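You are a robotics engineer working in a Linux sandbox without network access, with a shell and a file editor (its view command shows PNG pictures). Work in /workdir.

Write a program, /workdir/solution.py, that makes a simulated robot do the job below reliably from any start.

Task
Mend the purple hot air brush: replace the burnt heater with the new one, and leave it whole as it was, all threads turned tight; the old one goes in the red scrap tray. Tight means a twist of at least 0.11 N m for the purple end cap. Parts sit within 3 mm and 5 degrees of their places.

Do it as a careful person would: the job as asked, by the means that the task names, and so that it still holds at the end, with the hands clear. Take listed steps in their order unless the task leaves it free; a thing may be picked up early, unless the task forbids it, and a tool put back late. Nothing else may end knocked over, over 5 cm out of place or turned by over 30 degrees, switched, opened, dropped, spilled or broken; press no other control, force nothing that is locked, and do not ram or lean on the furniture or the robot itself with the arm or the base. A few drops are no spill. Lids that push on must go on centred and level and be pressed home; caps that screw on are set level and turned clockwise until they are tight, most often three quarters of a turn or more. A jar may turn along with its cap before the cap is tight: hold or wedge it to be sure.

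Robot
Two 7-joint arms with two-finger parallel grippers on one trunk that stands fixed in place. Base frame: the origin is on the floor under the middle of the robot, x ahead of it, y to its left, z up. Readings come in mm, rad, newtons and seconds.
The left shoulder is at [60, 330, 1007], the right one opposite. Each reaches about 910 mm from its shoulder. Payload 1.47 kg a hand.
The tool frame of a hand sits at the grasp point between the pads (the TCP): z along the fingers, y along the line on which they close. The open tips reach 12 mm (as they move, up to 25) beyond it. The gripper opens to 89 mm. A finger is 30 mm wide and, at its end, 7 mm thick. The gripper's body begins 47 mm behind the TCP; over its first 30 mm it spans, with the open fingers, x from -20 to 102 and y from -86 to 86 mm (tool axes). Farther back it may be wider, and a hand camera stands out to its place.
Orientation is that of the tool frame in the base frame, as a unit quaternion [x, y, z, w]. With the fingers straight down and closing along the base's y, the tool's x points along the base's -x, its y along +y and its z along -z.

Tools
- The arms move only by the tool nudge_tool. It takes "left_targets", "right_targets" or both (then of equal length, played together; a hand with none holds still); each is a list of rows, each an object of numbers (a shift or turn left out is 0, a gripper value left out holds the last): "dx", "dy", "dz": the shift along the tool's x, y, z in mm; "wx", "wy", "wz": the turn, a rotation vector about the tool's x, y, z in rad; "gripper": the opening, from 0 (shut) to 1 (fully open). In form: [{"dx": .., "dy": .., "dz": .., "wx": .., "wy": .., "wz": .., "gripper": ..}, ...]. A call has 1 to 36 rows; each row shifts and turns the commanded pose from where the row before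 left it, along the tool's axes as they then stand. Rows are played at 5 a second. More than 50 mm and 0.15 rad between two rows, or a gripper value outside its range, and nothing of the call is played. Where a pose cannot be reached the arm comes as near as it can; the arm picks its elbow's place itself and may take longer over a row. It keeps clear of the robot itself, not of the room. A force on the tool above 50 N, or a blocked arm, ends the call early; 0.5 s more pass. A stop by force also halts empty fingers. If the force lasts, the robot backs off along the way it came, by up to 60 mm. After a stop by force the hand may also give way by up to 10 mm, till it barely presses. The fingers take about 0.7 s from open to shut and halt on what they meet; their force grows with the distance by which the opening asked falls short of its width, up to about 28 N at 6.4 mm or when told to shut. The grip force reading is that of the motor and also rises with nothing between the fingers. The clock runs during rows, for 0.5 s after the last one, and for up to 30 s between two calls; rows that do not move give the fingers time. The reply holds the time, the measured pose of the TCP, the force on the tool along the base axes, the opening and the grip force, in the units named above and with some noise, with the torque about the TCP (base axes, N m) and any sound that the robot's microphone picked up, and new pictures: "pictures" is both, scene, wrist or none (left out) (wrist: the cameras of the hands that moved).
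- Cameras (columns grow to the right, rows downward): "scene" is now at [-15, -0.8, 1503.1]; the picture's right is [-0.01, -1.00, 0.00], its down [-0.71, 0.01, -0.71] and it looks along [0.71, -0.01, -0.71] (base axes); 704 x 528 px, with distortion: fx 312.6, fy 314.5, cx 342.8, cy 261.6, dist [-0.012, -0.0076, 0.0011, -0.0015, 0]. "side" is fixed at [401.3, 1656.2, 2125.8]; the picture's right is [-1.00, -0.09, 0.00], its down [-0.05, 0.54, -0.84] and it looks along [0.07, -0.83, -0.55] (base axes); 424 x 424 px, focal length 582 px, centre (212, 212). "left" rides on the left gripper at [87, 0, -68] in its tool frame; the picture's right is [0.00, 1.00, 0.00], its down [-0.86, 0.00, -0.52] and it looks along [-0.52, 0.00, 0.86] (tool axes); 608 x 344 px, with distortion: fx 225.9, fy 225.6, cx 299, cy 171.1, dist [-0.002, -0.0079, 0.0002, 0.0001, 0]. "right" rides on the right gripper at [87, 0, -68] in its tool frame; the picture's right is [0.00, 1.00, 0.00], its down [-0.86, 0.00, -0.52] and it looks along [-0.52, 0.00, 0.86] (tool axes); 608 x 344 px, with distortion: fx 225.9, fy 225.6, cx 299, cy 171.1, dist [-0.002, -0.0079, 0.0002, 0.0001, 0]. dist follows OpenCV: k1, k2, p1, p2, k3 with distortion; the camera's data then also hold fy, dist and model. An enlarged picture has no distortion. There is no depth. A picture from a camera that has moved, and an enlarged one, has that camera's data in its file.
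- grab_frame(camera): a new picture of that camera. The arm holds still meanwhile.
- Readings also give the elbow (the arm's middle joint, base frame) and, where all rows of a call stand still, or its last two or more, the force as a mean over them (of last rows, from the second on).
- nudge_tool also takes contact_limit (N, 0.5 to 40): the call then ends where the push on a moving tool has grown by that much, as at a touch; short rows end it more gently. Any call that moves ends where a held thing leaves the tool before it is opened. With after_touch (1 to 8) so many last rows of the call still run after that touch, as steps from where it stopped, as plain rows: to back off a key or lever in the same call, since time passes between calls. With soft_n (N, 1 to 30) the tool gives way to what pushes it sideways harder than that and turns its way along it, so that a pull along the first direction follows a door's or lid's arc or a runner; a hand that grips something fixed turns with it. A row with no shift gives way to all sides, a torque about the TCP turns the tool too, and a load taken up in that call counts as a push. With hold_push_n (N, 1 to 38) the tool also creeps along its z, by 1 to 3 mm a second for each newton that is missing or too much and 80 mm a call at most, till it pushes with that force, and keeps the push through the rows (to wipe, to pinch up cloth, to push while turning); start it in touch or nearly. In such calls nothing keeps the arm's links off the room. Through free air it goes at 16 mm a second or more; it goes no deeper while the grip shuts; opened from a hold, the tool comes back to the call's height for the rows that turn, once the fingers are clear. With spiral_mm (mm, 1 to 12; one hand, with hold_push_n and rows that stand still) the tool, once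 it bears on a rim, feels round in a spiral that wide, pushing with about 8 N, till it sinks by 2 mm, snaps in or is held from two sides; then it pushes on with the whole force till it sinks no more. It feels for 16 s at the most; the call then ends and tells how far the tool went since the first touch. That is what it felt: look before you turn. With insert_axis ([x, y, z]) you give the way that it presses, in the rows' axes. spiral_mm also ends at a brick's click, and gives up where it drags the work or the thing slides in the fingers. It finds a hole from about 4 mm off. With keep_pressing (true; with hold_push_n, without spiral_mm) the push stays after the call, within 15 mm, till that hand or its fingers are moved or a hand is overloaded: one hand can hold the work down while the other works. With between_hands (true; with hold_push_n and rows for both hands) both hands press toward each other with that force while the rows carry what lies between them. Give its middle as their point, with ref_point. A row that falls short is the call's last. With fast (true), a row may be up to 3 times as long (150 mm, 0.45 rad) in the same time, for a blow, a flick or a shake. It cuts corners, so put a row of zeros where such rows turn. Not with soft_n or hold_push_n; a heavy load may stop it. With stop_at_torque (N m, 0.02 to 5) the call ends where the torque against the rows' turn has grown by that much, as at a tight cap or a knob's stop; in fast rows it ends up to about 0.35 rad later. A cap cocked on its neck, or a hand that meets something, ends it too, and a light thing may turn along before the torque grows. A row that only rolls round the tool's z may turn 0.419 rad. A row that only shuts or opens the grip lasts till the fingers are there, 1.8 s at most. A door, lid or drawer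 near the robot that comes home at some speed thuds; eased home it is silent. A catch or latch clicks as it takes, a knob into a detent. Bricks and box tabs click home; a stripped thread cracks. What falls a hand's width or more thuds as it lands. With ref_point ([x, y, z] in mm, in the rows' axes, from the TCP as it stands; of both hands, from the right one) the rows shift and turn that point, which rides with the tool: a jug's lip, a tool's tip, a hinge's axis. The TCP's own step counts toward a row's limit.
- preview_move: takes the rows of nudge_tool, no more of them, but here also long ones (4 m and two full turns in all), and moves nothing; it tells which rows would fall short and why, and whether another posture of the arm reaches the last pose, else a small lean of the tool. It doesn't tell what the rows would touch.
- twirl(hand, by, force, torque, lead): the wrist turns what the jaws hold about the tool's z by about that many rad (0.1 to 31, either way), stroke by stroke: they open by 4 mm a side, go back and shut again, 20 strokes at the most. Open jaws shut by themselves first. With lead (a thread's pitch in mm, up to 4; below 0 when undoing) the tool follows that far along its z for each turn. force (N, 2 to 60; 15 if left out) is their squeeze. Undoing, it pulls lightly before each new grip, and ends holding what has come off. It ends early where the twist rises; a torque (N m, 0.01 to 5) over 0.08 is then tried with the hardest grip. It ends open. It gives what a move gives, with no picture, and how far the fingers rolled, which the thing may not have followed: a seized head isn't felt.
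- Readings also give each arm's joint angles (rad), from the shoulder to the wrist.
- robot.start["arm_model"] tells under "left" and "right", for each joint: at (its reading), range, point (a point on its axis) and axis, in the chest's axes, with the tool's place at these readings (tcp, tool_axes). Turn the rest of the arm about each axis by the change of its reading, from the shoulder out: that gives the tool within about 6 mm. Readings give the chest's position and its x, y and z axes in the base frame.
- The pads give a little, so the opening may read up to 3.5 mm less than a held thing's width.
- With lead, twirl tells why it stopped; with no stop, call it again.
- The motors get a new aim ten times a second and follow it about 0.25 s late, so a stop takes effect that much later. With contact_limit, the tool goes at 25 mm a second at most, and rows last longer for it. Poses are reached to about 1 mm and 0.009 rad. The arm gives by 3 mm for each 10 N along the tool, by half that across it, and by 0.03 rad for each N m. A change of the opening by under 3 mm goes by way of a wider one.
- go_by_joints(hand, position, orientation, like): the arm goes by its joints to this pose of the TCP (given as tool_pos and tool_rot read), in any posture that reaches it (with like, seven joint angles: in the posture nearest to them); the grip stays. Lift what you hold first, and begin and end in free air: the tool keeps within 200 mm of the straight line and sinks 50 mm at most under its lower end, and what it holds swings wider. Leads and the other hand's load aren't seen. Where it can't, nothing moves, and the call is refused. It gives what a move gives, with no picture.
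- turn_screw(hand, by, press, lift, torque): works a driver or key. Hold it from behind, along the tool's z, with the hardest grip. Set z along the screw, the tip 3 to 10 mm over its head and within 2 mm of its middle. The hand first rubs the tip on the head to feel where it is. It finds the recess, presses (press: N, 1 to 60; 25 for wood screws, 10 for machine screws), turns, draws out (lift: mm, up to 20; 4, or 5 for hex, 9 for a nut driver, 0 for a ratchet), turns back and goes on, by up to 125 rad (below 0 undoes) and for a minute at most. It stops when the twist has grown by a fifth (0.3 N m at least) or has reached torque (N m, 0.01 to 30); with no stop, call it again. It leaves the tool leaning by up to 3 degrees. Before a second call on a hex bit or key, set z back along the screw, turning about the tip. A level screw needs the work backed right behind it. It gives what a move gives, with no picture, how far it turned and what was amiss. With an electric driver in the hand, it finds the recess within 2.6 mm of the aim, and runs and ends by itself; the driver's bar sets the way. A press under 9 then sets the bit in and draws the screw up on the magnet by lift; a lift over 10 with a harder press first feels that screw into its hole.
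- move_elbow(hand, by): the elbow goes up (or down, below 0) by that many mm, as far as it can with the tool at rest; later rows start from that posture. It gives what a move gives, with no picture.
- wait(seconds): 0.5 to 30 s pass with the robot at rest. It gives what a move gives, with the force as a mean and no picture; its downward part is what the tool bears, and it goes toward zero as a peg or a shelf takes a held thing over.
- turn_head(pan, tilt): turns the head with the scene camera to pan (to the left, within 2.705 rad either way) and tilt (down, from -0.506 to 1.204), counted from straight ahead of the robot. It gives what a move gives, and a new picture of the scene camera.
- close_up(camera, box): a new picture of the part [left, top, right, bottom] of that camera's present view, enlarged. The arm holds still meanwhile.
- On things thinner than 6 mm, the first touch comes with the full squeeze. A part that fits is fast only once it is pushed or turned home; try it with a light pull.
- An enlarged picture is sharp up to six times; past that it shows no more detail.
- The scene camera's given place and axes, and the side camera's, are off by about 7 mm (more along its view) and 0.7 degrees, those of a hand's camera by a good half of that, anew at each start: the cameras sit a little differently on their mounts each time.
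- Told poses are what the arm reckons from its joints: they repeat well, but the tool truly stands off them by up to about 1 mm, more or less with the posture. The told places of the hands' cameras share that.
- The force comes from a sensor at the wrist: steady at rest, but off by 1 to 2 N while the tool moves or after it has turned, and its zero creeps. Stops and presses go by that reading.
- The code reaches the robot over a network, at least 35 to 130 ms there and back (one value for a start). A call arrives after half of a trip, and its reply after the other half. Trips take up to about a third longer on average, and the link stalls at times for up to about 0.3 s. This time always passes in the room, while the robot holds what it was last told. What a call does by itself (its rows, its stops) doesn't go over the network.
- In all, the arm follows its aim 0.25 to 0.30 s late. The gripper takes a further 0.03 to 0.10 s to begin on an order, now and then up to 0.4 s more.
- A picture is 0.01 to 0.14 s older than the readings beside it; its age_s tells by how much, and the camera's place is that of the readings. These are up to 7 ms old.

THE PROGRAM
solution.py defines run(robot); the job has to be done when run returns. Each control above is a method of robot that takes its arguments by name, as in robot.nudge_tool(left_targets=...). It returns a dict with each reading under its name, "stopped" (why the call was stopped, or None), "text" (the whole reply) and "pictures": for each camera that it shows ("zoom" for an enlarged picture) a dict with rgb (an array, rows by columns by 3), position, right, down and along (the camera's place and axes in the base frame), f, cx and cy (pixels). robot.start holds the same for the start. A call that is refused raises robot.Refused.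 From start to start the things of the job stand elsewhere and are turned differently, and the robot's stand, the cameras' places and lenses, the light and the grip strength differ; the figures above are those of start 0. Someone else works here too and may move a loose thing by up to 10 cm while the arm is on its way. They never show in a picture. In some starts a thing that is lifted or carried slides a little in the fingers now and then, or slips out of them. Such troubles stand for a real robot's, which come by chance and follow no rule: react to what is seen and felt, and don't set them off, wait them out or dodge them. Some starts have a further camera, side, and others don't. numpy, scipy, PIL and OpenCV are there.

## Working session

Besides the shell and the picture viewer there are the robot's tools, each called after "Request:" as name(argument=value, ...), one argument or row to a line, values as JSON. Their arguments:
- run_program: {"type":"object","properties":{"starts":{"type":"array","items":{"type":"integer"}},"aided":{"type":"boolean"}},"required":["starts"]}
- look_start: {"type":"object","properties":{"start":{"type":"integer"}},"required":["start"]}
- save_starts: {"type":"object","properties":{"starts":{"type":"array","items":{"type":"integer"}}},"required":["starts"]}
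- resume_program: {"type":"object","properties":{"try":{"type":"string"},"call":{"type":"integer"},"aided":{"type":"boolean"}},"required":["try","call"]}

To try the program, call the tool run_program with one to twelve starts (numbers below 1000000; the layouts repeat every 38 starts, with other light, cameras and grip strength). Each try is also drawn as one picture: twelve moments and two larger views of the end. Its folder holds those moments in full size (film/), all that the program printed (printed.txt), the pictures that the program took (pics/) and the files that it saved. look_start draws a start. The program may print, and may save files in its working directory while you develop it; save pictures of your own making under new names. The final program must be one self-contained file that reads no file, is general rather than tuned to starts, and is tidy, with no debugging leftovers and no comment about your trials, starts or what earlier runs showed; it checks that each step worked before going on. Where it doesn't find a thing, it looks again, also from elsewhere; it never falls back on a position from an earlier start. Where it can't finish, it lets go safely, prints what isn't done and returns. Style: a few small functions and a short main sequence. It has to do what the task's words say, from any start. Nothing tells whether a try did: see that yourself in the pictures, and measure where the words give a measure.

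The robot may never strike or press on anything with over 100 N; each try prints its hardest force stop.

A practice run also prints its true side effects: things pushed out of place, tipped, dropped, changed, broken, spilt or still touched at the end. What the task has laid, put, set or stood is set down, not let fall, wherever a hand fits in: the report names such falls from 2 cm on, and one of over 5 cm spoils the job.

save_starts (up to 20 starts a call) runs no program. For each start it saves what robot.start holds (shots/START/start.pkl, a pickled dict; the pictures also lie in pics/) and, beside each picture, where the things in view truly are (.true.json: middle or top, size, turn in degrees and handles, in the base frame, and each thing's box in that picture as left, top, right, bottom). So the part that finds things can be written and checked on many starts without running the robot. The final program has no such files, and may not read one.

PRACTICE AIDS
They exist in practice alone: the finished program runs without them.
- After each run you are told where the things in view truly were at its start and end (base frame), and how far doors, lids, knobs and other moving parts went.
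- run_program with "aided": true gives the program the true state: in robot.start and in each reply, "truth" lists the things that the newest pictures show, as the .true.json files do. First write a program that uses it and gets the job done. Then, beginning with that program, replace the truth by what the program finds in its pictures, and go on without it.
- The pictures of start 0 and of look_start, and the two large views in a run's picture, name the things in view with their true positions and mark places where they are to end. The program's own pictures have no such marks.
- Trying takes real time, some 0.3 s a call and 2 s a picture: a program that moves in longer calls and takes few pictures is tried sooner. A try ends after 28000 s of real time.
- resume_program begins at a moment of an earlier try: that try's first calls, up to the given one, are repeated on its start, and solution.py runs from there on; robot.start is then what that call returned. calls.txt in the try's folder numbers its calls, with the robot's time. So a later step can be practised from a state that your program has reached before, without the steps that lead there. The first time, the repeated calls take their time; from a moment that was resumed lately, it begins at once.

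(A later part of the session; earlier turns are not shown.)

```bash
cd /workdir; ls; ls dev; cat dev/b.sh dev/s.sh dev/c.sh dev/hooks.py dev/x2.py dev/ed.py
```

```text
dev
pics
runs
shots
solution.py
start0
b.sh
c.sh
cal.pkl
e1.py
e2.py
e3.py
e4.py
ed.py
fk.py
fv.py
hooks.py
lg.py
lib0.py
m.png
m1.png
main.py
main_v1.py
main_v2.py
mont.py
p.sh
s.sh
t1.py
t10.py
t11.py
t2.py
t3.py
t4.py
t5.py
t6.py
t7.py
t8.py
t9.py
util.py
vis.py
x1.py
x2.py
#!/bin/bash
cd /workdir; cat dev/main.py dev/hooks.py $@ > solution.py; python3 -c "import solution"
#!/bin/bash
for d in /workdir/runs/$1_*; do echo "== ${d##*_start} sp$(grep -c spiral $d/printed.txt)" $(grep -E "^(Setback|Not done|The brush|CRASH)" $d/printed.txt | sed 's/Setback: //; s/The brush is mended/OK/' | cut -c1-70 | uniq -c | sed -E 's/^ +1 //; s/^ +//' | tr '\n' '|'); done
#!/bin/bash
sed -E "s/ +/ /g; s/\[ /[/g; s/ \]/]/g; s/ q \[[^]]*\]//; s/nudge //; s/contact_limit/cl/; s/STOP stopped in row ([0-9]+).{0,93}/STOP\1/; s/'//g" | cut -c1-${1:-150}


# ---- development logging ----
import pickle, time, traceback
np.set_printoptions(precision=1, suppress=True, linewidth=200)
LOG = dict(pics=[], fits=[]); NOW = [0.0]; TRUE = {}
NAMES = {'end cap': 'purple end cap'}
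class Spy:
    def __init__(s, r): s._r = r; s.start = r.start; s.Refused = r.Refused
    def __getattr__(s, name):
        f = getattr(s._r, name)
        def call(**kw):
            r = f(**kw)
            NOW[0] = r.get('time_s', NOW[0])
            if 'zoom' in r.get('pictures', {}):
                p = r['pictures']['zoom']; p['id'] = len(LOG['pics']); p['cam'] = kw['camera']; p['t'] = NOW[0]
                p['truth'] = {t['name']: t for t in r.pop('truth', [])}
                LOG['pics'].append(dict(p, rgb=cv2.imencode('.png', p['rgb'])[1]))
            side = kw.get('hand') or next((k[:-8] for k in kw if k.endswith('_targets')), None)
            if side:
                opts = {k: v for k, v in kw.items() if not isinstance(v, list) and k != 'hand'}
                extra = [l for l in r['text'].split('\n') if not l.startswith(('left', 'right', 'chest', 'head ', 'time_s', 'truth', 'stopped in'))]
                e = Rotation.from_quat(r[side + '_tool_rot']).as_euler('xyz', degrees=True)
                print(f"  m[{NOW[0]}] {side[0]} {name[:5]} n{len(kw.get(side + '_targets', []))}", opts or '', np.r_[r[side + '_tool_pos'], e[2], -e[1]], 'F', np.array(r[side + '_contact_force']), 'Tz', r[side + '_torque'][2], 'w', r[side + '_gripper_width'], 'q', np.array(r[side + '_joint angles']), 'STOP ' + r['stopped'][:110] if r['stopped'] else '', extra or '')
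            return r
        return call
_fit = fit
def fit(part, foot, axis, views, freedoms, hinge=EY):
    t = time.process_time(); out = _fit(part, foot, axis, views, freedoms, hinge)
    tr = views[-1].picture.get('truth', {}).get(NAMES.get(part.name, part.name))
    err = '' if not tr else f"err {out[0] + out[1] * part.length / 2 - tr['centre']} tilt {tr['tilt']} yaw {tr['yaw']}"
    ids = [v.picture['id'] for v in views]
    print(f" f{len(LOG['fits'])} {part.name} {views[0].picture['cam'][0]}{ids} k{len(freedoms)}", out[0], 'd', out[0] - foot, 'lean %.1f' % np.degrees(np.arccos(min(1, out[1] @ axis / np.linalg.norm(axis) ** 2))), 's %.2f' % out[2], err)
    LOG['fits'].append(dict(part=part.name, foot=foot, axis=axis, ids=ids, cams=[(v.eye, v.axes) for v in views], freedoms=freedoms, hinge=hinge, out=out))
    return out
def wrap(cls, name, show=False):
    f = getattr(cls, name)
    def g(s, *a, **k):
        if not show: print(f"S[{NOW[0]}] {name}", [x.name for x in a if isinstance(x, Part)])
        out = f(s, *a, **k)
        if show: print(f" r {name}", show(s, out))
        return out
    g.__name__ = name; setattr(cls, name, g)
for n in 'survey unscrew_cap take_off scrap put_on tighten_cap search stand_up thread set_down'.split(): wrap(Bench, n)
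for n in 'find_tray free_spot'.split(): wrap(Bench, n, lambda s, o: (o, LOG['pics'][-1]['truth'].get('scrap', {}).get('top')))
wrap(Bench, 'choose_grasp', lambda s, o: (o[0].side, o[1]))
wrap(Hand, 'lift', lambda s, o: o)
wrap(Camera, 'calibrate', lambda s, o: (s.name, o, s.mount_error * [1, 1, 1, 573, 573, 573]))
_run = run
def run(robot):
    try: _run(Spy(robot))
    except Exception: print('CRASH', traceback.format_exc())
    pickle.dump(LOG, open('log.pkl', 'wb')); print('END', NOW[0], 'cpu', round(time.process_time()), ' ' * 2500)

_put = Bench.put_on
DONE = set()
def put_on(s, part):
    if part not in DONE and part is not HEATER: DONE.add(part); s.feet.pop(part, None)
    _put(s, part)
Bench.put_on = put_on
def sub(*pairs, f='/workdir/dev/main.py'):
    s=open(f).read()
    for a,b in zip(pairs[::2],pairs[1::2]):
        assert s.count(a)==1,(s.count(a),a)
        s=s.replace(a,b)
    open(f,'w').write(s)
def between(a,b,new,f='/workdir/dev/main.py'):
    s=open(f).read(); assert s.count(a)==1,(s.count(a),a); i=s.index(a); j=s.index(b,i+1)
    open(f,'w').write(s[:i]+new+s[j:])
```

```bash
cd /workdir; cp dev/main.py dev/main_v3.py; dev/b.sh
```

```text
(no output)
```

Request:
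run_program(
  starts=[48,86,84,93,89,87,82,94,79,90,92,53],
  aided=true,
)

```text
start 48: the program ran to its end; ended at 802 s after 461 calls; force stops 0; side effects: none; picture: runs/022_start48/film.png
truly, at the start (base frame, mm): bristle barrel middle [520.0, 90.0, 924.0], turned -90.0 degrees; new heater middle [363.0, -8.0, 759.0], turned -73.0 degrees; purple end cap middle [520.0, 90.0, 987.0], turned -90.0 degrees; scrap top [625.0, -130.0, 766.0], turned -90.0 degrees; purple brush handle middle [519.0, 90.0, 872.0], turned -90.0 degrees
truly, at the end (base frame, mm): bristle barrel middle [519.0, 90.0, 930.0], turned -90.0 degrees; new heater middle [519.0, 91.0, 919.0], turned -120.0 degrees; purple end cap middle [519.0, 91.0, 993.0], turned 24.0 degrees; burnt heater middle [627.0, -136.0, 804.0], turned 150.0 degrees; scrap top [625.0, -130.0, 766.0], turned -90.0 degrees; brush leaflet middle [618.0, -470.0, 883.0], turned -103.0 degrees

start 86: the program ran to its end; ended at 851 s after 474 calls; force stops 0; side effects: none; picture: runs/022_start86/film.png
truly, at the start (base frame, mm): bristle barrel middle [520.0, 90.0, 924.0], turned -90.0 degrees; new heater middle [363.0, -8.0, 759.0], turned -73.0 degrees; purple end cap middle [520.0, 90.0, 987.0], turned -90.0 degrees; scrap top [625.0, -130.0, 766.0], turned -90.0 degrees; purple brush handle middle [519.0, 90.0, 872.0], turned -90.0 degrees
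truly, at the end (base frame, mm): bristle barrel middle [516.0, 89.0, 931.0], turned -91.0 degrees; new heater middle [517.0, 88.0, 919.0], turned -122.0 degrees; purple end cap middle [516.0, 87.0, 993.0], turned 12.0 degrees; burnt heater middle [627.0, -135.0, 804.0], turned 180.0 degrees; scrap top [625.0, -130.0, 766.0], turned -90.0 degrees; brush leaflet middle [618.0, -470.0, 883.0], turned -103.0 degrees

start 84: the program ran to its end; ended at 723 s after 422 calls; force stops 0; side effects: none; picture: runs/022_start84/film.png
truly, at the start (base frame, mm): bristle barrel middle [570.0, 40.0, 924.0], turned -90.0 degrees; new heater middle [620.0, 9.0, 800.0], turned -170.0 degrees; purple end cap middle [570.0, 40.0, 987.0], turned -90.0 degrees; scrap top [675.0, -180.0, 766.0], turned -90.0 degrees; purple brush handle middle [569.0, 40.0, 872.0], turned -90.0 degrees
truly, at the end (base frame, mm): bristle barrel middle [567.0, 42.0, 931.0], turned -91.0 degrees; new heater middle [567.0, 41.0, 919.0], turned 169.0 degrees; purple end cap middle [566.0, 41.0, 993.0], turned 27.0 degrees; burnt heater middle [672.0, -180.0, 804.0], turned -180.0 degrees; scrap top [675.0, -180.0, 766.0], turned -90.0 degrees

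start 93: the program ran to its end; ended at 745 s after 418 calls; force stops 0; side effects: none; picture: runs/022_start93/film.png
truly, at the start (base frame, mm): bristle barrel middle [620.0, 140.0, 924.0], turned -90.0 degrees; new heater middle [676.0, 143.0, 800.0], turned -58.0 degrees; purple end cap middle [620.0, 140.0, 987.0], turned -90.0 degrees; scrap top [623.0, -61.0, 766.0], turned -79.0 degrees
truly, at the end (base frame, mm): bristle barrel middle [617.0, 140.0, 931.0], turned -90.0 degrees; new heater middle [618.0, 140.0, 919.0], turned -114.0 degrees; purple end cap middle [617.0, 139.0, 993.0], turned 30.0 degrees; burnt heater middle [619.0, -60.0, 804.0], turned 160.0 degrees; scrap top [623.0, -61.0, 766.0], turned -79.0 degrees

start 89: the program ran to its end; ended at 777 s after 429 calls; force stops 0; side effects: none; picture: runs/022_start89/film.png
truly, at the start (base frame, mm): bristle barrel middle [670.0, 90.0, 924.0], turned -90.0 degrees; new heater middle [717.0, 37.0, 800.0], turned -121.0 degrees; purple end cap middle [670.0, 90.0, 987.0], turned -90.0 degrees; scrap top [687.0, -125.0, 766.0], turned 131.0 degrees
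truly, at the end (base frame, mm): bristle barrel middle [669.0, 89.0, 931.0], turned -91.0 degrees; new heater middle [669.0, 89.0, 919.0], turned 162.0 degrees; purple end cap middle [668.0, 88.0, 993.0], turned 10.0 degrees; burnt heater middle [690.0, -126.0, 804.0], turned -155.0 degrees; scrap top [686.0, -125.0, 766.0], turned 131.0 degrees

start 87: the program ran to its end; ended at 732 s after 420 calls; force stops 0; side effects: none; picture: runs/022_start87/film.png
truly, at the start (base frame, mm): bristle barrel middle [670.0, 190.0, 924.0], turned -90.0 degrees; new heater middle [667.0, 258.0, 800.0], turned -45.0 degrees; purple end cap middle [670.0, 190.0, 987.0], turned -90.0 degrees; scrap top [775.0, -30.0, 766.0], turned -90.0 degrees
truly, at the end (base frame, mm): bristle barrel middle [669.0, 191.0, 931.0], turned -95.0 degrees; new heater middle [670.0, 191.0, 919.0], turned -20.0 degrees; purple end cap middle [670.0, 191.0, 993.0], turned 17.0 degrees; burnt heater middle [773.0, -31.0, 804.0], turned -170.0 degrees; scrap top [775.0, -30.0, 766.0], turned -90.0 degrees

start 82: the program ran to its end; ended at 833 s after 465 calls; force stops 0; side effects: none; picture: runs/022_start82/film.png
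truly, at the start (base frame, mm): bristle barrel middle [570.0, 40.0, 924.0], turned -90.0 degrees; new heater middle [595.0, -29.0, 800.0], turned -136.0 degrees; purple end cap middle [570.0, 40.0, 987.0], turned -90.0 degrees; scrap top [580.0, -184.0, 766.0], turned 160.0 degrees; purple brush handle middle [569.0, 40.0, 872.0], turned -90.0 degrees; red scrap tray middle [580.0, -184.0, 777.0], turned 160.0 degrees
truly, at the end (base frame, mm): bristle barrel middle [569.0, 40.0, 931.0], turned -90.0 degrees; new heater middle [569.0, 40.0, 919.0], turned 145.0 degrees; purple end cap middle [569.0, 40.0, 993.0], turned 24.0 degrees; burnt heater middle [578.0, -183.0, 804.0], turned -178.0 degrees; scrap top [579.0, -184.0, 766.0], turned 160.0 degrees; brush leaflet middle [636.0, -503.0, 883.0], turned -87.0 degrees

start 94: the program ran to its end; ended at 764 s after 422 calls; force stops 0; side effects: none; picture: runs/022_start94/film.png
truly, at the start (base frame, mm): bristle barrel middle [570.0, 90.0, 924.0], turned -90.0 degrees; new heater middle [589.0, 22.0, 800.0], turned -138.0 degrees; purple end cap middle [570.0, 90.0, 987.0], turned -90.0 degrees; scrap top [675.0, -130.0, 766.0], turned -90.0 degrees; purple brush handle middle [569.0, 90.0, 872.0], turned -90.0 degrees
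truly, at the end (base frame, mm): bristle barrel middle [570.0, 92.0, 931.0], turned -89.0 degrees; new heater middle [570.0, 91.0, 919.0], turned 147.0 degrees; purple end cap middle [570.0, 91.0, 993.0], turned 23.0 degrees; burnt heater middle [676.0, -126.0, 804.0], turned 165.0 degrees; scrap top [675.0, -130.0, 766.0], turned -90.0 degrees

start 79: the program ran to its end; ended at 751 s after 428 calls; force stops 0; side effects: none; picture: runs/022_start79/film.png
truly, at the start (base frame, mm): bristle barrel middle [620.0, 40.0, 924.0], turned -90.0 degrees; new heater middle [604.0, -32.0, 800.0], turned -106.0 degrees; purple end cap middle [620.0, 40.0, 987.0], turned -90.0 degrees; scrap top [725.0, -180.0, 766.0], turned -90.0 degrees
truly, at the end (base frame, mm): bristle barrel middle [619.0, 41.0, 931.0], turned -89.0 degrees; new heater middle [620.0, 41.0, 919.0], turned -151.0 degrees; purple end cap middle [620.0, 41.0, 993.0], turned 19.0 degrees; burnt heater middle [721.0, -184.0, 804.0], turned -165.0 degrees; scrap top [725.0, -180.0, 766.0], turned -90.0 degrees

start 90: the program ran to its end; ended at 720 s after 412 calls; force stops 0; side effects: none; picture: runs/022_start90/film.png
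truly, at the start (base frame, mm): bristle barrel middle [520.0, 40.0, 924.0], turned -90.0 degrees; new heater middle [515.0, -35.0, 800.0], turned -158.0 degrees; purple end cap middle [520.0, 40.0, 987.0], turned -90.0 degrees; scrap top [625.0, -180.0, 766.0], turned -90.0 degrees; purple brush handle middle [519.0, 40.0, 872.0], turned -90.0 degrees
truly, at the end (base frame, mm): bristle barrel middle [520.0, 40.0, 930.0], turned -92.0 degrees; new heater middle [520.0, 40.0, 919.0], turned 146.0 degrees; purple end cap middle [521.0, 40.0, 993.0], turned 22.0 degrees; burnt heater middle [626.0, -183.0, 804.0], turned -177.0 degrees; scrap top [625.0, -180.0, 766.0], turned -90.0 degrees; brush leaflet middle [578.0, -563.0, 883.0], turned -83.0 degrees

start 92: the program ran to its end; ended at 739 s after 414 calls; force stops 0; side effects: none; picture: runs/022_start92/film.png
truly, at the start (base frame, mm): bristle barrel middle [520.0, 90.0, 924.0], turned -90.0 degrees; new heater middle [544.0, 157.0, 800.0], turned 63.0 degrees; purple end cap middle [520.0, 90.0, 987.0], turned -90.0 degrees; scrap top [601.0, -35.0, 766.0], turned 151.0 degrees; purple brush handle middle [519.0, 90.0, 872.0], turned -90.0 degrees
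truly, at the end (base frame, mm): bristle barrel middle [519.0, 88.0, 931.0], turned -90.0 degrees; new heater middle [520.0, 89.0, 919.0], turned 87.0 degrees; purple end cap middle [520.0, 88.0, 993.0], turned 21.0 degrees; burnt heater middle [600.0, -29.0, 804.0], turned -130.0 degrees; scrap top [601.0, -35.0, 766.0], turned 151.0 degrees; brush leaflet middle [576.0, -510.0, 883.0], turned -97.0 degrees

start 53: the program ran to its end; ended at 747 s after 431 calls; force stops 0; side effects: none; picture: runs/022_start53/film.png
truly, at the start (base frame, mm): bristle barrel middle [670.0, 140.0, 924.0], turned -90.0 degrees; new heater middle [597.0, 107.0, 800.0], turned 95.0 degrees; purple end cap middle [670.0, 140.0, 987.0], turned -90.0 degrees; scrap top [726.0, -54.0, 766.0], turned 159.0 degrees
truly, at the end (base frame, mm): bristle barrel middle [669.0, 141.0, 931.0], turned -80.0 degrees; new heater middle [669.0, 141.0, 919.0], turned 92.0 degrees; purple end cap middle [669.0, 141.0, 993.0], turned 9.0 degrees; burnt heater middle [726.0, -53.0, 804.0], turned -165.0 degrees; scrap top [726.0, -54.0, 766.0], turned 159.0 degrees
```

```bash
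cd /workdir; dev/s.sh 022; grep -c leant runs/022_*/printed.txt; grep -A60 "stand_up" runs/022_start48/printed.txt | dev/c.sh | head -60
```

```text
== 48 sp0 OK.|
== 53 sp0 the left hand was stopped on its way.|OK.|
== 79 sp0 OK.|
== 82 sp0 the left hand was stopped on its way.|the end cap is not where it should be.|OK.|
== 84 sp0 OK.|
== 86 sp0 OK.|
== 87 sp0 OK.|
== 89 sp0 OK.|
== 90 sp0 OK.|
== 92 sp0 OK.|
== 93 sp0 OK.|
== 94 sp1 OK.|
runs/022_start48/printed.txt:0
runs/022_start53/printed.txt:0
runs/022_start79/printed.txt:0
runs/022_start82/printed.txt:0
runs/022_start84/printed.txt:0
runs/022_start86/printed.txt:0
runs/022_start87/printed.txt:0
runs/022_start89/printed.txt:0
runs/022_start90/printed.txt:0
runs/022_start92/printed.txt:0
runs/022_start93/printed.txt:0
runs/022_start94/printed.txt:0
S[80.2] stand_up [new heater]
 m[94.8] l n12 [320.4 430.5 1119.6 -0.1 9.9] F [0.1 0.2 0.4] Tz 0.0 w 79.9 
 m[96.3] l go_by n0 [319.6 430.4 1119.8 -0.1 9.9] F [0. -0.1 0.2] Tz 0.02 w 79.9 
 m[97.1] l n1 {cl: 15} [320.6 430. 1120.1 -0.1 10.] F [-0.3 0.2 0.4] Tz 0.0 w 79.9 
 r free_spot (array([481.3, 310. , 762.]), [625.0, -130.0, 766.0])
 r free_spot (array([481.3, -138. , 762.]), [625.0, -130.0, 766.0])
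 m[98.1] r n1 [319.7 -429.7 1120.1 -0.1 10.] F [0.1 -0.2 -0.2] Tz 0.0 w 79.9 
 m[101.5] r n13 [361.2 -7.3 863. -13.3 10.] F [0.1 -0.2 -0.2] Tz -0.01 w 79.9 
 m[105.8] r n18 [362.2 -8.2 863.2 107.1 9.9] F [-0.5 0.7 0.] Tz -0.03 w 79.9 
 f25 new heater r[30, 31] k4 [400.7 -7.4 762.7] d [0.7 0.2 6.7] lean 0.2 s 0.50 err [-0.3 0. 1.7] tilt 96 yaw -73.0
 f26 new heater r[30, 31] k4 [324.4 -2.9 743.4] d [0.3 5.5 -12.7] lean 1.4 s 0.23 err [-0.7 4.5 -17.7] tilt 96 yaw -73.0
 m[108.6] r n1 [361.9 -8.1 863.1 107. 9.9] F [-0.6 0.7 0.] Tz -0.03 w 35.1 
 m[112.4] r n9 [324.3 6.5 871.9 47.6 12.2] F [-0.3 0. -0.2] Tz 0.0 w 35.1 
 m[115.6] r n10 [348.3 -8.5 834.6 0.4 54.9] F [-1. 0.5 -0.1] Tz -0.04 w 35.1 
 m[120.1] r n13 {cl: 6} [349. -8.2 783.1 0.9 55.] F [0.3 -0.2 0.] Tz 0.03 w 35.1 
 m[122.2] r n9 {cl: 3.5} [349. -8.2 776.1 1. 55.] F [-0.4 0.1 0.7] Tz -0.03 w 35.1 STOP8l 
 m[123.0] r n1 [348.9 -8.1 778.4 1. 55.] F [-0.2 0.2 -0.2] Tz -0.03 w 35.1 
 m[124.0] r n1 [348.8 -8.1 778.2 1. 55.] F [-0.2 0.2 -0.1] Tz -0.03 w 19.2 
S[124.0] set_down []
 m[125.6] r n5 [349.2 -8.3 847.3 1.1 54.9] F [-0.2 0.2 -0.3] Tz -0.02 w 18.9 
 m[129.4] r n11 [412.1 -53.4 869.6 44.2 -0.5] F [1.2 0.1 -0.4] Tz -0.05 w 19.2 
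 m[131.2] r n6 [495. -124.8 864. 42.7 -37.9] F [1.7 0. -0.3] Tz -0.21 w 18.9 
 f27 new heater r[32] k2 [481.7 -137.2 813.] d [0. -0.2 -0.] lean 0.0 s 0.37 err [0.6 0.7 0.] tilt 3 yaw -119.0
 f28 new heater r[32] k4 [483.9 -135.6 813.1] d [2.2 1.5 0.] lean 5.1 s 0.45 err [0.3 0. -0.1] tilt 3 yaw -119.0
 m[132.2] r n1 [494.8 -125.4 863.2 42.7 -37.9] F [1.7 -0.2 -0.5] Tz -0.22 w 18.9 
 m[134.9] r n11 {cl: 5} [494.7 -125.3 820.5 42.7 -37.9] F [0. 0.2 -0.3] Tz 0.01 w 18.9 
 m[136.9] r n17 {cl: 3.5} [494.9 -125.3 813.3 42.7 -37.9] F [0.3 0. 0.2] Tz 0.0 w 18.9 STOP7l 
 m[137.8] r n1 [494.8 -125.3 813.3 42.7 -37.9] F [0.2 0.1 -0.2] Tz 0.0 w 34.8 
 m[139.4] r n5 [494.6 -125.9 882.1 42.7 -37.8] F [0. -0.2 -0.5] Tz -0.02 w 34.8 
 f29 new heater r[33] k2 [482.8 -136.5 762.] d [1.5 1.4 0.] lean 0.0 s 0.60 err [0.8 0.5 0.] tilt 0 yaw -119.0
 m[143.7] r n9 [390.9 -130.7 973.4 -2.5 2.6] F [-0.7 -0.1 0.2] Tz 0.05 w 34.8 
 m[144.8] r n3 [345.8 -167.4 1029.8 -7.1 -12.9] F [-0.3 -0.1 0.] Tz 0.03 w 34.8 
 m[146.8] r n7 [321.1 -430.1 1120.3 0.2 9.8] F [-0.3 0.4 0.3] Tz 0.04 w 34.8 
 m[147.8] r go_by n0 [319.4 -430.1 1120.2 0.3 9.8] F [-0.6 0.1 0.1] Tz 0.06 w 34.8 
 m[148.6] r n1 {cl: 15} [320.9 -429.5 1120.3 -0.4 10.4] F [-0.3 0. 0.] Tz -0.01 w 34.8 
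S[148.6] take_off [end cap]
 r free_spot (array([481.3, 310. , 762.]), [625.0, -130.0, 766.0])
S[148.6] unscrew_cap []
 m[149.8] l n1 [320.1 429.9 1120.3 -0.1 10.] F [0.3 0.2 0.1] Tz 0.0 w 50.0 
 m[153.4] l n11 [518.9 89.9 1049. -27.5 10.1] F [0. 0.3 -0.1] Tz -0.01 w 50.0 
 m[156.9] l n11 {cl: 6} [518.8 89.7 1008.7 -27.7 0.1] F [0. 0.1 0.2] Tz 0.02 w 50.0 
 f30 end cap l[35] k3 [519.2 90.1 974.2] d [-0.1 0.1 -2.3] lean 0.0 s 0.54 err [-0.8 0.1 -0.3] tilt 0 yaw -90.0
 m[159.0] l n7 {fast: True} [518.8 90.1 1004.9 -162.9 0.1] F [-1.9 -0.8 -2.4] Tz 0.0 w 50.0 
 m[160.2] l n1 [518.7 89.8 1005. -162.9 0.1] F [-1.5 -0.2 -1.9] Tz 0.0 w 34.3 
 m[163.6] l n14 {fast: True} [518.3 89.8 1006. 107.5 0.4] F [-1.9 1. 3.2] Tz 0.0 w 34.3 
 m[165.6] l n10 {cl: 6} [518.5 89.9 1006.2 107.5 0.4] F [-0.3 0.1 -1.5] Tz 0.0 w 34.3 STOP7i 
 r lift False
 m[166.6] l n1 [518.6 89.9 1006.3 107.5 0.4] F [-0.1 0.1 -0.1] Tz -0.01 w 49.7 
 f31 end cap l[36] k3 [518.8 88.9 975.4] d [-0.5 -1.1 1.3] lean 0.0 s 0.52 err [-0.2 -0.1 -0.1] tilt 0 yaw -180.0
 m[170.1] l n14 {fast: True} [519.2 89.8 1005.1 -162.8 0.] F [-1.3 -0.7 -1.3] Tz -0.01 w 49.7 
 m[171.2] l n1 [519.4 89.8 1005.3 -162.6 0.] F [-0.5 -1.3 -0.7] Tz -0.03 w 34.3 
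 m[174.6] l n14 {fast: True} [519.9 89.3 1006.2 107.7 0.2] F [-0.3 0.2 2.8] Tz -0.02 w 34.3 
 m[176.6] l n10 {cl: 6} [519.8 89.5 1006.5 107.5 0.1] F [0. -0.1 -1.6] Tz 0.02 w 34.3 STOP7i 
 r lift False
 m[177.6] l n1 [519.8 89.4 1006.6 107.4 0.1] F [0.1 0. 0.1] Tz 0.0 w 50.5 
 f32 end cap l[37] k3 [519.4 90. 976.6] d [0.1 -0. 1.2] lean 0.0 s 0.53 err [-0.6 0. 0.1] tilt 0 yaw 90.0
 m[181.1] l n14 {fast: True} [519. 90.2 1005.9 -162.9 -0.] F [-0.8 -0.4 -1.2] Tz 0.0 w 50.5 
 m[182.3] l n1 [518.8 90. 1006.2 -162.9 -0.1] F [-0.6 -0.5 -0.6] Tz -0.01 w 34.3 
 m[185.6] l n14 {fast: True} [519.1 90.1 1007.1 107.6 -0.3] F [0.3 -0.3 2.9] Tz 0.01 w 34.3 
 m[187.5] l n10 {cl: 6} [519. 90.2 1007.3 107.4 -0.3] F [0. 0. -0.2] Tz 0.01 w 34.3 STOP6i 
```

View /workdir/runs/022_start48/film.png

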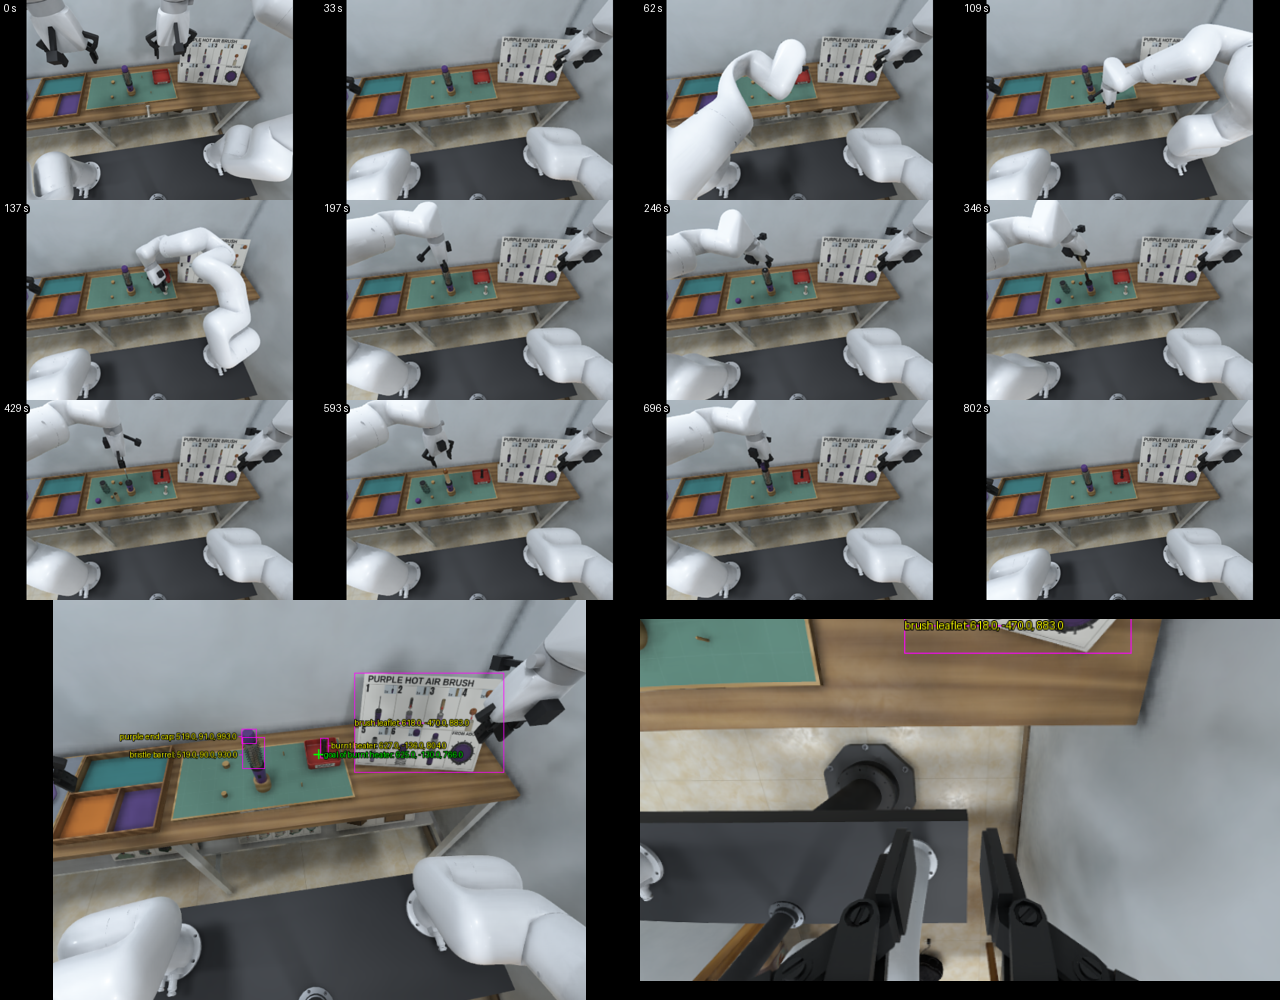

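```bash
cd /workdir; for s in 53 82; do echo == $s; grep -B12 -A8 "^Setback" runs/022_start$s/printed.txt | dev/c.sh 170; done
```

```text
== 53
 m[172.5] l n15 {cl: 6} [668.4 138.8 971.8 -17.5 20.] F [0. 0. 0.1] Tz 0.01 w 63.2 
 m[174.0] l n1 [668.4 138.8 972.3 -17.5 20.] F [0.1 0.3 0.2] Tz -0.01 w 48.8 
 m[175.6] l n5 {cl: 12} [668.1 138.8 980.2 -17.5 20.] F [0. -0.1 -0.6] Tz 0.0 w 48.8 
 m[180.6] l n22 {cl: 12} [669.3 138.4 1087.4 -17.4 19.9] F [0.2 0.1 -0.9] Tz 0.0 w 48.8 
 r lift True
S[180.6] set_down []
 m[181.6] l n2 [668.9 138.2 1102.1 -17.4 19.9] F [0.2 0.2 -0.8] Tz 0.0 w 48.8 
 m[184.7] l n4 [729.5 231.9 1059.3 -6.1 20.1] F [0.5 -0.4 -0.5] Tz 0.01 w 48.8 
 m[186.5] l n6 [715.3 367.7 910.8 -17.4 20.] F [-0.1 -0.2 0.1] Tz 0.01 w 48.4 
 f22 bristle barrel l[28] k2 [716.1 366.5 814.] d [0.4 -1.3 -0.] lean 0.0 s 0.11 err [1.1 -4.6 52.] tilt 0 yaw -79.0
 f23 bristle barrel l[28] k4 [725.1 364.7 816.] d [9.3 -3.1 2.] lean 4.2 s 0.19 err [6.5 -5.3 53.8] tilt 0 yaw -79.0
 m[187.7] l n1 [715. 368.3 910.6 -17.3 19.9] F [0. 0. 0.] Tz 0.0 w 0.0 STOP1
Setback: the left hand was stopped on its way.
 m[188.8] l n1 [715. 368.3 910.6 -17.3 19.9] F [-0.1 0.2 0.1] Tz -0.01 w 63.2 
 m[191.9] l n12 [319.9 430.8 1118.5 -0.3 10.3] F [0.4 0.2 -0.4] Tz 0.01 w 63.2 
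 m[192.7] l go_by n0 [320. 429.9 1119.9 -0.3 10.1] F [0.4 -0.2 -0.3] Tz 0.02 w 63.2 
 m[193.5] l n1 {cl: 15} [320. 429.9 1119.9 0.2 10.1] F [0. 0.1 0.1] Tz -0.01 w 63.2 
S[193.5] take_off [bristle barrel]
 r free_spot (array([718.8, 298.8, 762.]), [726.0, -54.0, 766.0])
S[193.5] search [bristle barrel]
 m[194.9] l n1 [320. 429.9 1119.9 0.2 10.1] F [0.1 0.1 0.] Tz 0.0 w 80.0 
== 82
 m[634.8] l n3 [586.8 135.8 996.8 29.5 -0.1] F [0. -0.2 0.2] Tz 0.0 w 49.6 
 m[637.3] l n9 [532.6 272.5 837.5 -29.8 -0.1] F [0.2 -0.1 0.2] Tz 0.0 w 49.6 
 f66 end cap l[76] k2 [532.1 272.4 762.] d [0.1 0.1 0.] lean 0.0 s 0.40 err [-0.9 0.4 0.5] tilt 0 yaw 44.0
 m[640.5] l n12 {cl: 6} [532.4 272.1 789.1 -29.5 -0.2] F [-0.1 0. 0.1] Tz -0.01 w 49.6 
 f67 end cap l[77] k2 [532.3 272.5 762.] d [0.1 0.1 0.] lean 0.0 s 0.47 err [-0.7 0.5 0.5] tilt 0 yaw 44.0
 m[641.8] l n1 [532.9 272.1 789.6 -29.5 -0.1] F [-0.6 0.3 0.1] Tz -0.01 w 34.0 
 m[643.5] l n5 {cl: 12} [532.8 272.1 797.6 -29.5 -0.1] F [0. -0.4 0.] Tz 0.01 w 34.0 
 m[644.4] l n1 {cl: 12} [532.7 272.1 797.6 -29.5 -0.1] F [0. -0.2 -0.2] Tz 0.0 w 34.0 
 r lift True
S[644.4] thread []
 m[645.6] l n3 [533.2 272.3 839.6 -29.5 -0.1] F [-0.4 0.4 -0.4] Tz -0.01 w 22.8 
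 m[648.2] l n7 [533.4 271.8 840.2 -29.7 -0.] F [0.1 -0.7 0.3] Tz -0.02 w 0.0 STOP1
Setback: the left hand was stopped on its way.
 m[649.5] l n1 [533.1 272. 839.5 -29.5 -0.1] F [0.2 0. -0.4] Tz -0.01 w 50.0 
 m[652.9] l n10 [321.1 429.4 1119.5 -0. 9.9] F [0.1 0. -0.3] Tz -0.01 w 50.0 
 m[654.7] l go_by n0 [320. 430.2 1119.8 -0. 9.9] F [0. -0.1 0.1] Tz 0.01 w 50.0 
 m[655.5] l n1 {cl: 15} [319.7 429.8 1120.7 0.1 9.9] F [0.3 0.2 -0.1] Tz 0.0 w 50.0 
S[655.5] put_on [end cap]
 m[656.6] l n1 [319.7 429.8 1120.6 0.1 10.3] F [0.1 0.2 -0.3] Tz -0.01 w 79.9 
 m[660.7] l n13 [569.2 39.9 1054.6 -89.8 0.2] F [0.4 0.3 -0.3] Tz -0.01 w 80.4 
 m[661.7] l n1 [569.1 40.2 1049.9 -89.5 -0.1] F [0.1 0.3 0.] Tz -0.02 w 79.9 
 m[666.9] l n18 [569.5 40.2 1049.4 30.3 -0.1] F [0.1 0.3 0.] Tz -0.01 w 79.9 
 f68 rods thread l[78, 79] k3 [569.2 40.3 978.8] d [-0.1 -0. -2.3] lean 0.0 s 0.69 
S[666.9] search [end cap]
 m[668.0] l n1 [569.4 39.8 1049.4 30.3 -0.1] F [0.2 0.1 0.] Tz -0.01 w 79.9 
 m[670.1] l n7 [448.8 -79.6 1058. 3.8 35.] F [0.5 0.2 -0.4] Tz -0.02 w 79.9 
 f69 end cap l[81] k2 [534. 273. 762.] d [0.8 1. 0.] lean 0.0 s 0.48 err [1. 0. 0.5] tilt 0 yaw 50.0
 f70 end cap l[82] k2 [534. 273.2 762.] d [0.8 3.2 0.] lean 0.0 s 0.48 err [1. 0.2 0.5] tilt 0 yaw 50.0
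 r choose_grasp (left, array([534. , 273. , 790. , -29.6, 0.]))
 m[672.1] l n1 [449.1 -79.6 1057.8 3.3 34.9] F [0.7 0.1 0.1] Tz 0.0 w 50.0 
 m[675.1] l n11 [534.3 272.8 837.3 -29.7 0.1] F [0.4 0.2 0.1] Tz 0.0 w 50.0 
 f71 end cap l[83] k2 [528.2 271.4 762.] d [-5.8 -1.7 0.] lean 0.0 s 0.03 err [-64.8 -33.6 0.5] tilt 0 yaw 47.0
Setback: the end cap is not where it should be.
 m[678.1] l n10 [320.1 429.8 1119.2 -0.2 10.] F [0.2 0.2 -0.1] Tz 0.0 w 50.0 
 m[679.4] l go_by n0 [320.2 429.6 1119.9 -0.2 9.9] F [0.1 0.8 -0.5] Tz -0.01 w 50.0 
 m[680.3] l n1 {cl: 15} [320.3 430.5 1119.6 0.3 10.] F [-0.2 0.1 0.2] Tz -0.02 w 50.0 
S[680.3] put_on [end cap]
 m[681.3] l n1 [319.7 430.4 1119.9 0.2 10.] F [0. 0.2 0.] Tz -0.01 w 79.9 
 m[684.6] l n13 [570.9 42.6 1050.4 -89.5 -0.3] F [0.4 0.1 0.5] Tz -0.03 w 79.9 
 m[685.5] l n1 [568.5 39.3 1051.5 -89.5 0.2] F [0.3 0. 0.4] Tz -0.02 w 79.9 
 m[689.9] l n18 [568.4 39. 1051. 30.2 0.2] F [0.3 -0.4 -0.3] Tz -0.02 w 79.9 
```

```bash
cd /workdir; grep -B16 -A8 "spiral" runs/022_start94/printed.txt | dev/c.sh 190
```

```text
S[562.0] thread []
 m[563.2] l n3 [601.2 268.7 908.8 -25.2 19.9] F [-0.2 -0.2 -0.9] Tz 0.01 w 47.2 
 m[567.2] l n6 [581.5 143.1 1103.3 -24.1 19.6] F [0. -0.2 -1.2] Tz 0.01 w 47.2 
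 m[568.3] l n2 [565.8 90.3 1104.7 -25.1 20.] F [-0.1 -0.4 -1.1] Tz 0.02 w 47.2 
 f61 bristle barrel l[71] k2 [566. 89.9 1008.3] d [-0.2 -0.2 0.] lean 0.0 s 0.42 err [0. 0.9 0.3] tilt 0 yaw -86.0
 f62 bristle barrel l[71] k4 [565.8 89.9 1009.2] d [-0.4 -0.1 0.9] lean 0.5 s 0.43 err [0.2 0.8 1.2] tilt 0 yaw -86.0
 m[569.4] l n1 [566. 90.5 1105.2 -25.2 20.] F [0.4 -0.3 -0.9] Tz 0.0 w 47.2 
 m[570.8] l n4 {cl: 5} [566.3 90.4 1092.1 -25.7 19.9] F [-0.1 -0.2 -0.5] Tz 0.02 w 47.2 
 m[578.7] l n36 {cl: 4} [566.3 90.7 1019.1 -25.6 19.8] F [-0.3 0. -0.6] Tz 0.01 w 47.2 
 m[583.7] l n26 {cl: 4} [566.7 90.8 980.9 -25.6 20.] F [0.5 0.4 0.] Tz -0.02 w 47.2 STOP22 
 f63 bristle barrel l[72] k2 [567.2 90.5 884.5] d [0.1 -0.2 0.] lean 0.0 s 0.45 err [1.1 1.5 -0.5] tilt 0 yaw -86.0
 f64 bristle barrel l[72] k4 [574.9 86.9 887.2] d [7.8 -3.8 2.7] lean 4.0 s 0.47 err [5.7 -0.6 2.1] tilt 0 yaw -86.0
 m[585.6] l n7 {cl: 8} [566.8 90.7 980.9 -25.7 20.] F [0.1 -0.2 0.7] Tz 0.01 w 47.2 STOP5i 
 f65 bristle barrel l[73] k2 [567.4 90.3 884.5] d [0.1 -0.1 0.] lean 0.0 s 0.45 err [1.3 1.4 -0.5] tilt 0 yaw -86.0
 f66 bristle barrel l[73] k4 [575.2 86.5 887.2] d [7.9 -3.8 2.7] lean 4.1 s 0.47 err [6. -0.9 2.1] tilt 0 yaw -86.0
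 m[586.7] l n1 [565.9 91. 982.3 -25.6 19.8] F [1. -0.2 -1.] Tz 0.02 w 47.2 
 m[604.1] l n3 {hold_push_n: 8, spiral_mm: 5} [570.6 95.4 976.3 -26.4 20.5] F [-1.8 -0.7 8.6] Tz -0.01 w 47.2 [the left tool went since the first touch: [4.6, 5.2, -4.7]]
 m[605.0] l n1 [569.7 95.2 976.4 -26.3 20.6] F [0.9 -2.9 1.7] Tz 0.02 w 47.2 
 m[606.5] l n5 {cl: 8} [569.8 95.2 976.5 -26.4 20.5] F [0.1 -2. 0.6] Tz -0.02 w 47.2 STOP5i 
 m[607.5] l n1 [569.6 96.9 976.3 -26.6 20.3] F [0.1 0.2 -0.2] Tz -0.02 w 62.8 
 m[609.0] l n4 [569.1 96.1 1032.9 -26.8 20.1] F [0. 0.3 -0.1] Tz -0.01 w 62.8 
 m[610.0] l n1 [569.3 96.2 1033.1 -26.8 20.2] F [0.2 0.4 -0.1] Tz -0.03 w 79.5 
 m[612.5] l n9 [567.5 91.2 1051.3 -85.1 -0.7] F [2.1 -0.5 0.2] Tz 0.01 w 79.5 
 m[616.8] l n18 [567.3 91. 1051.5 35. 0.1] F [1. 0. 0.8] Tz 0.0 w 79.5 
 f67 rods thread l[74, 75] k3 [569.9 94.6 979.8] d [2.9 4.4 -1.8] lean 0.0 s 0.68 
```

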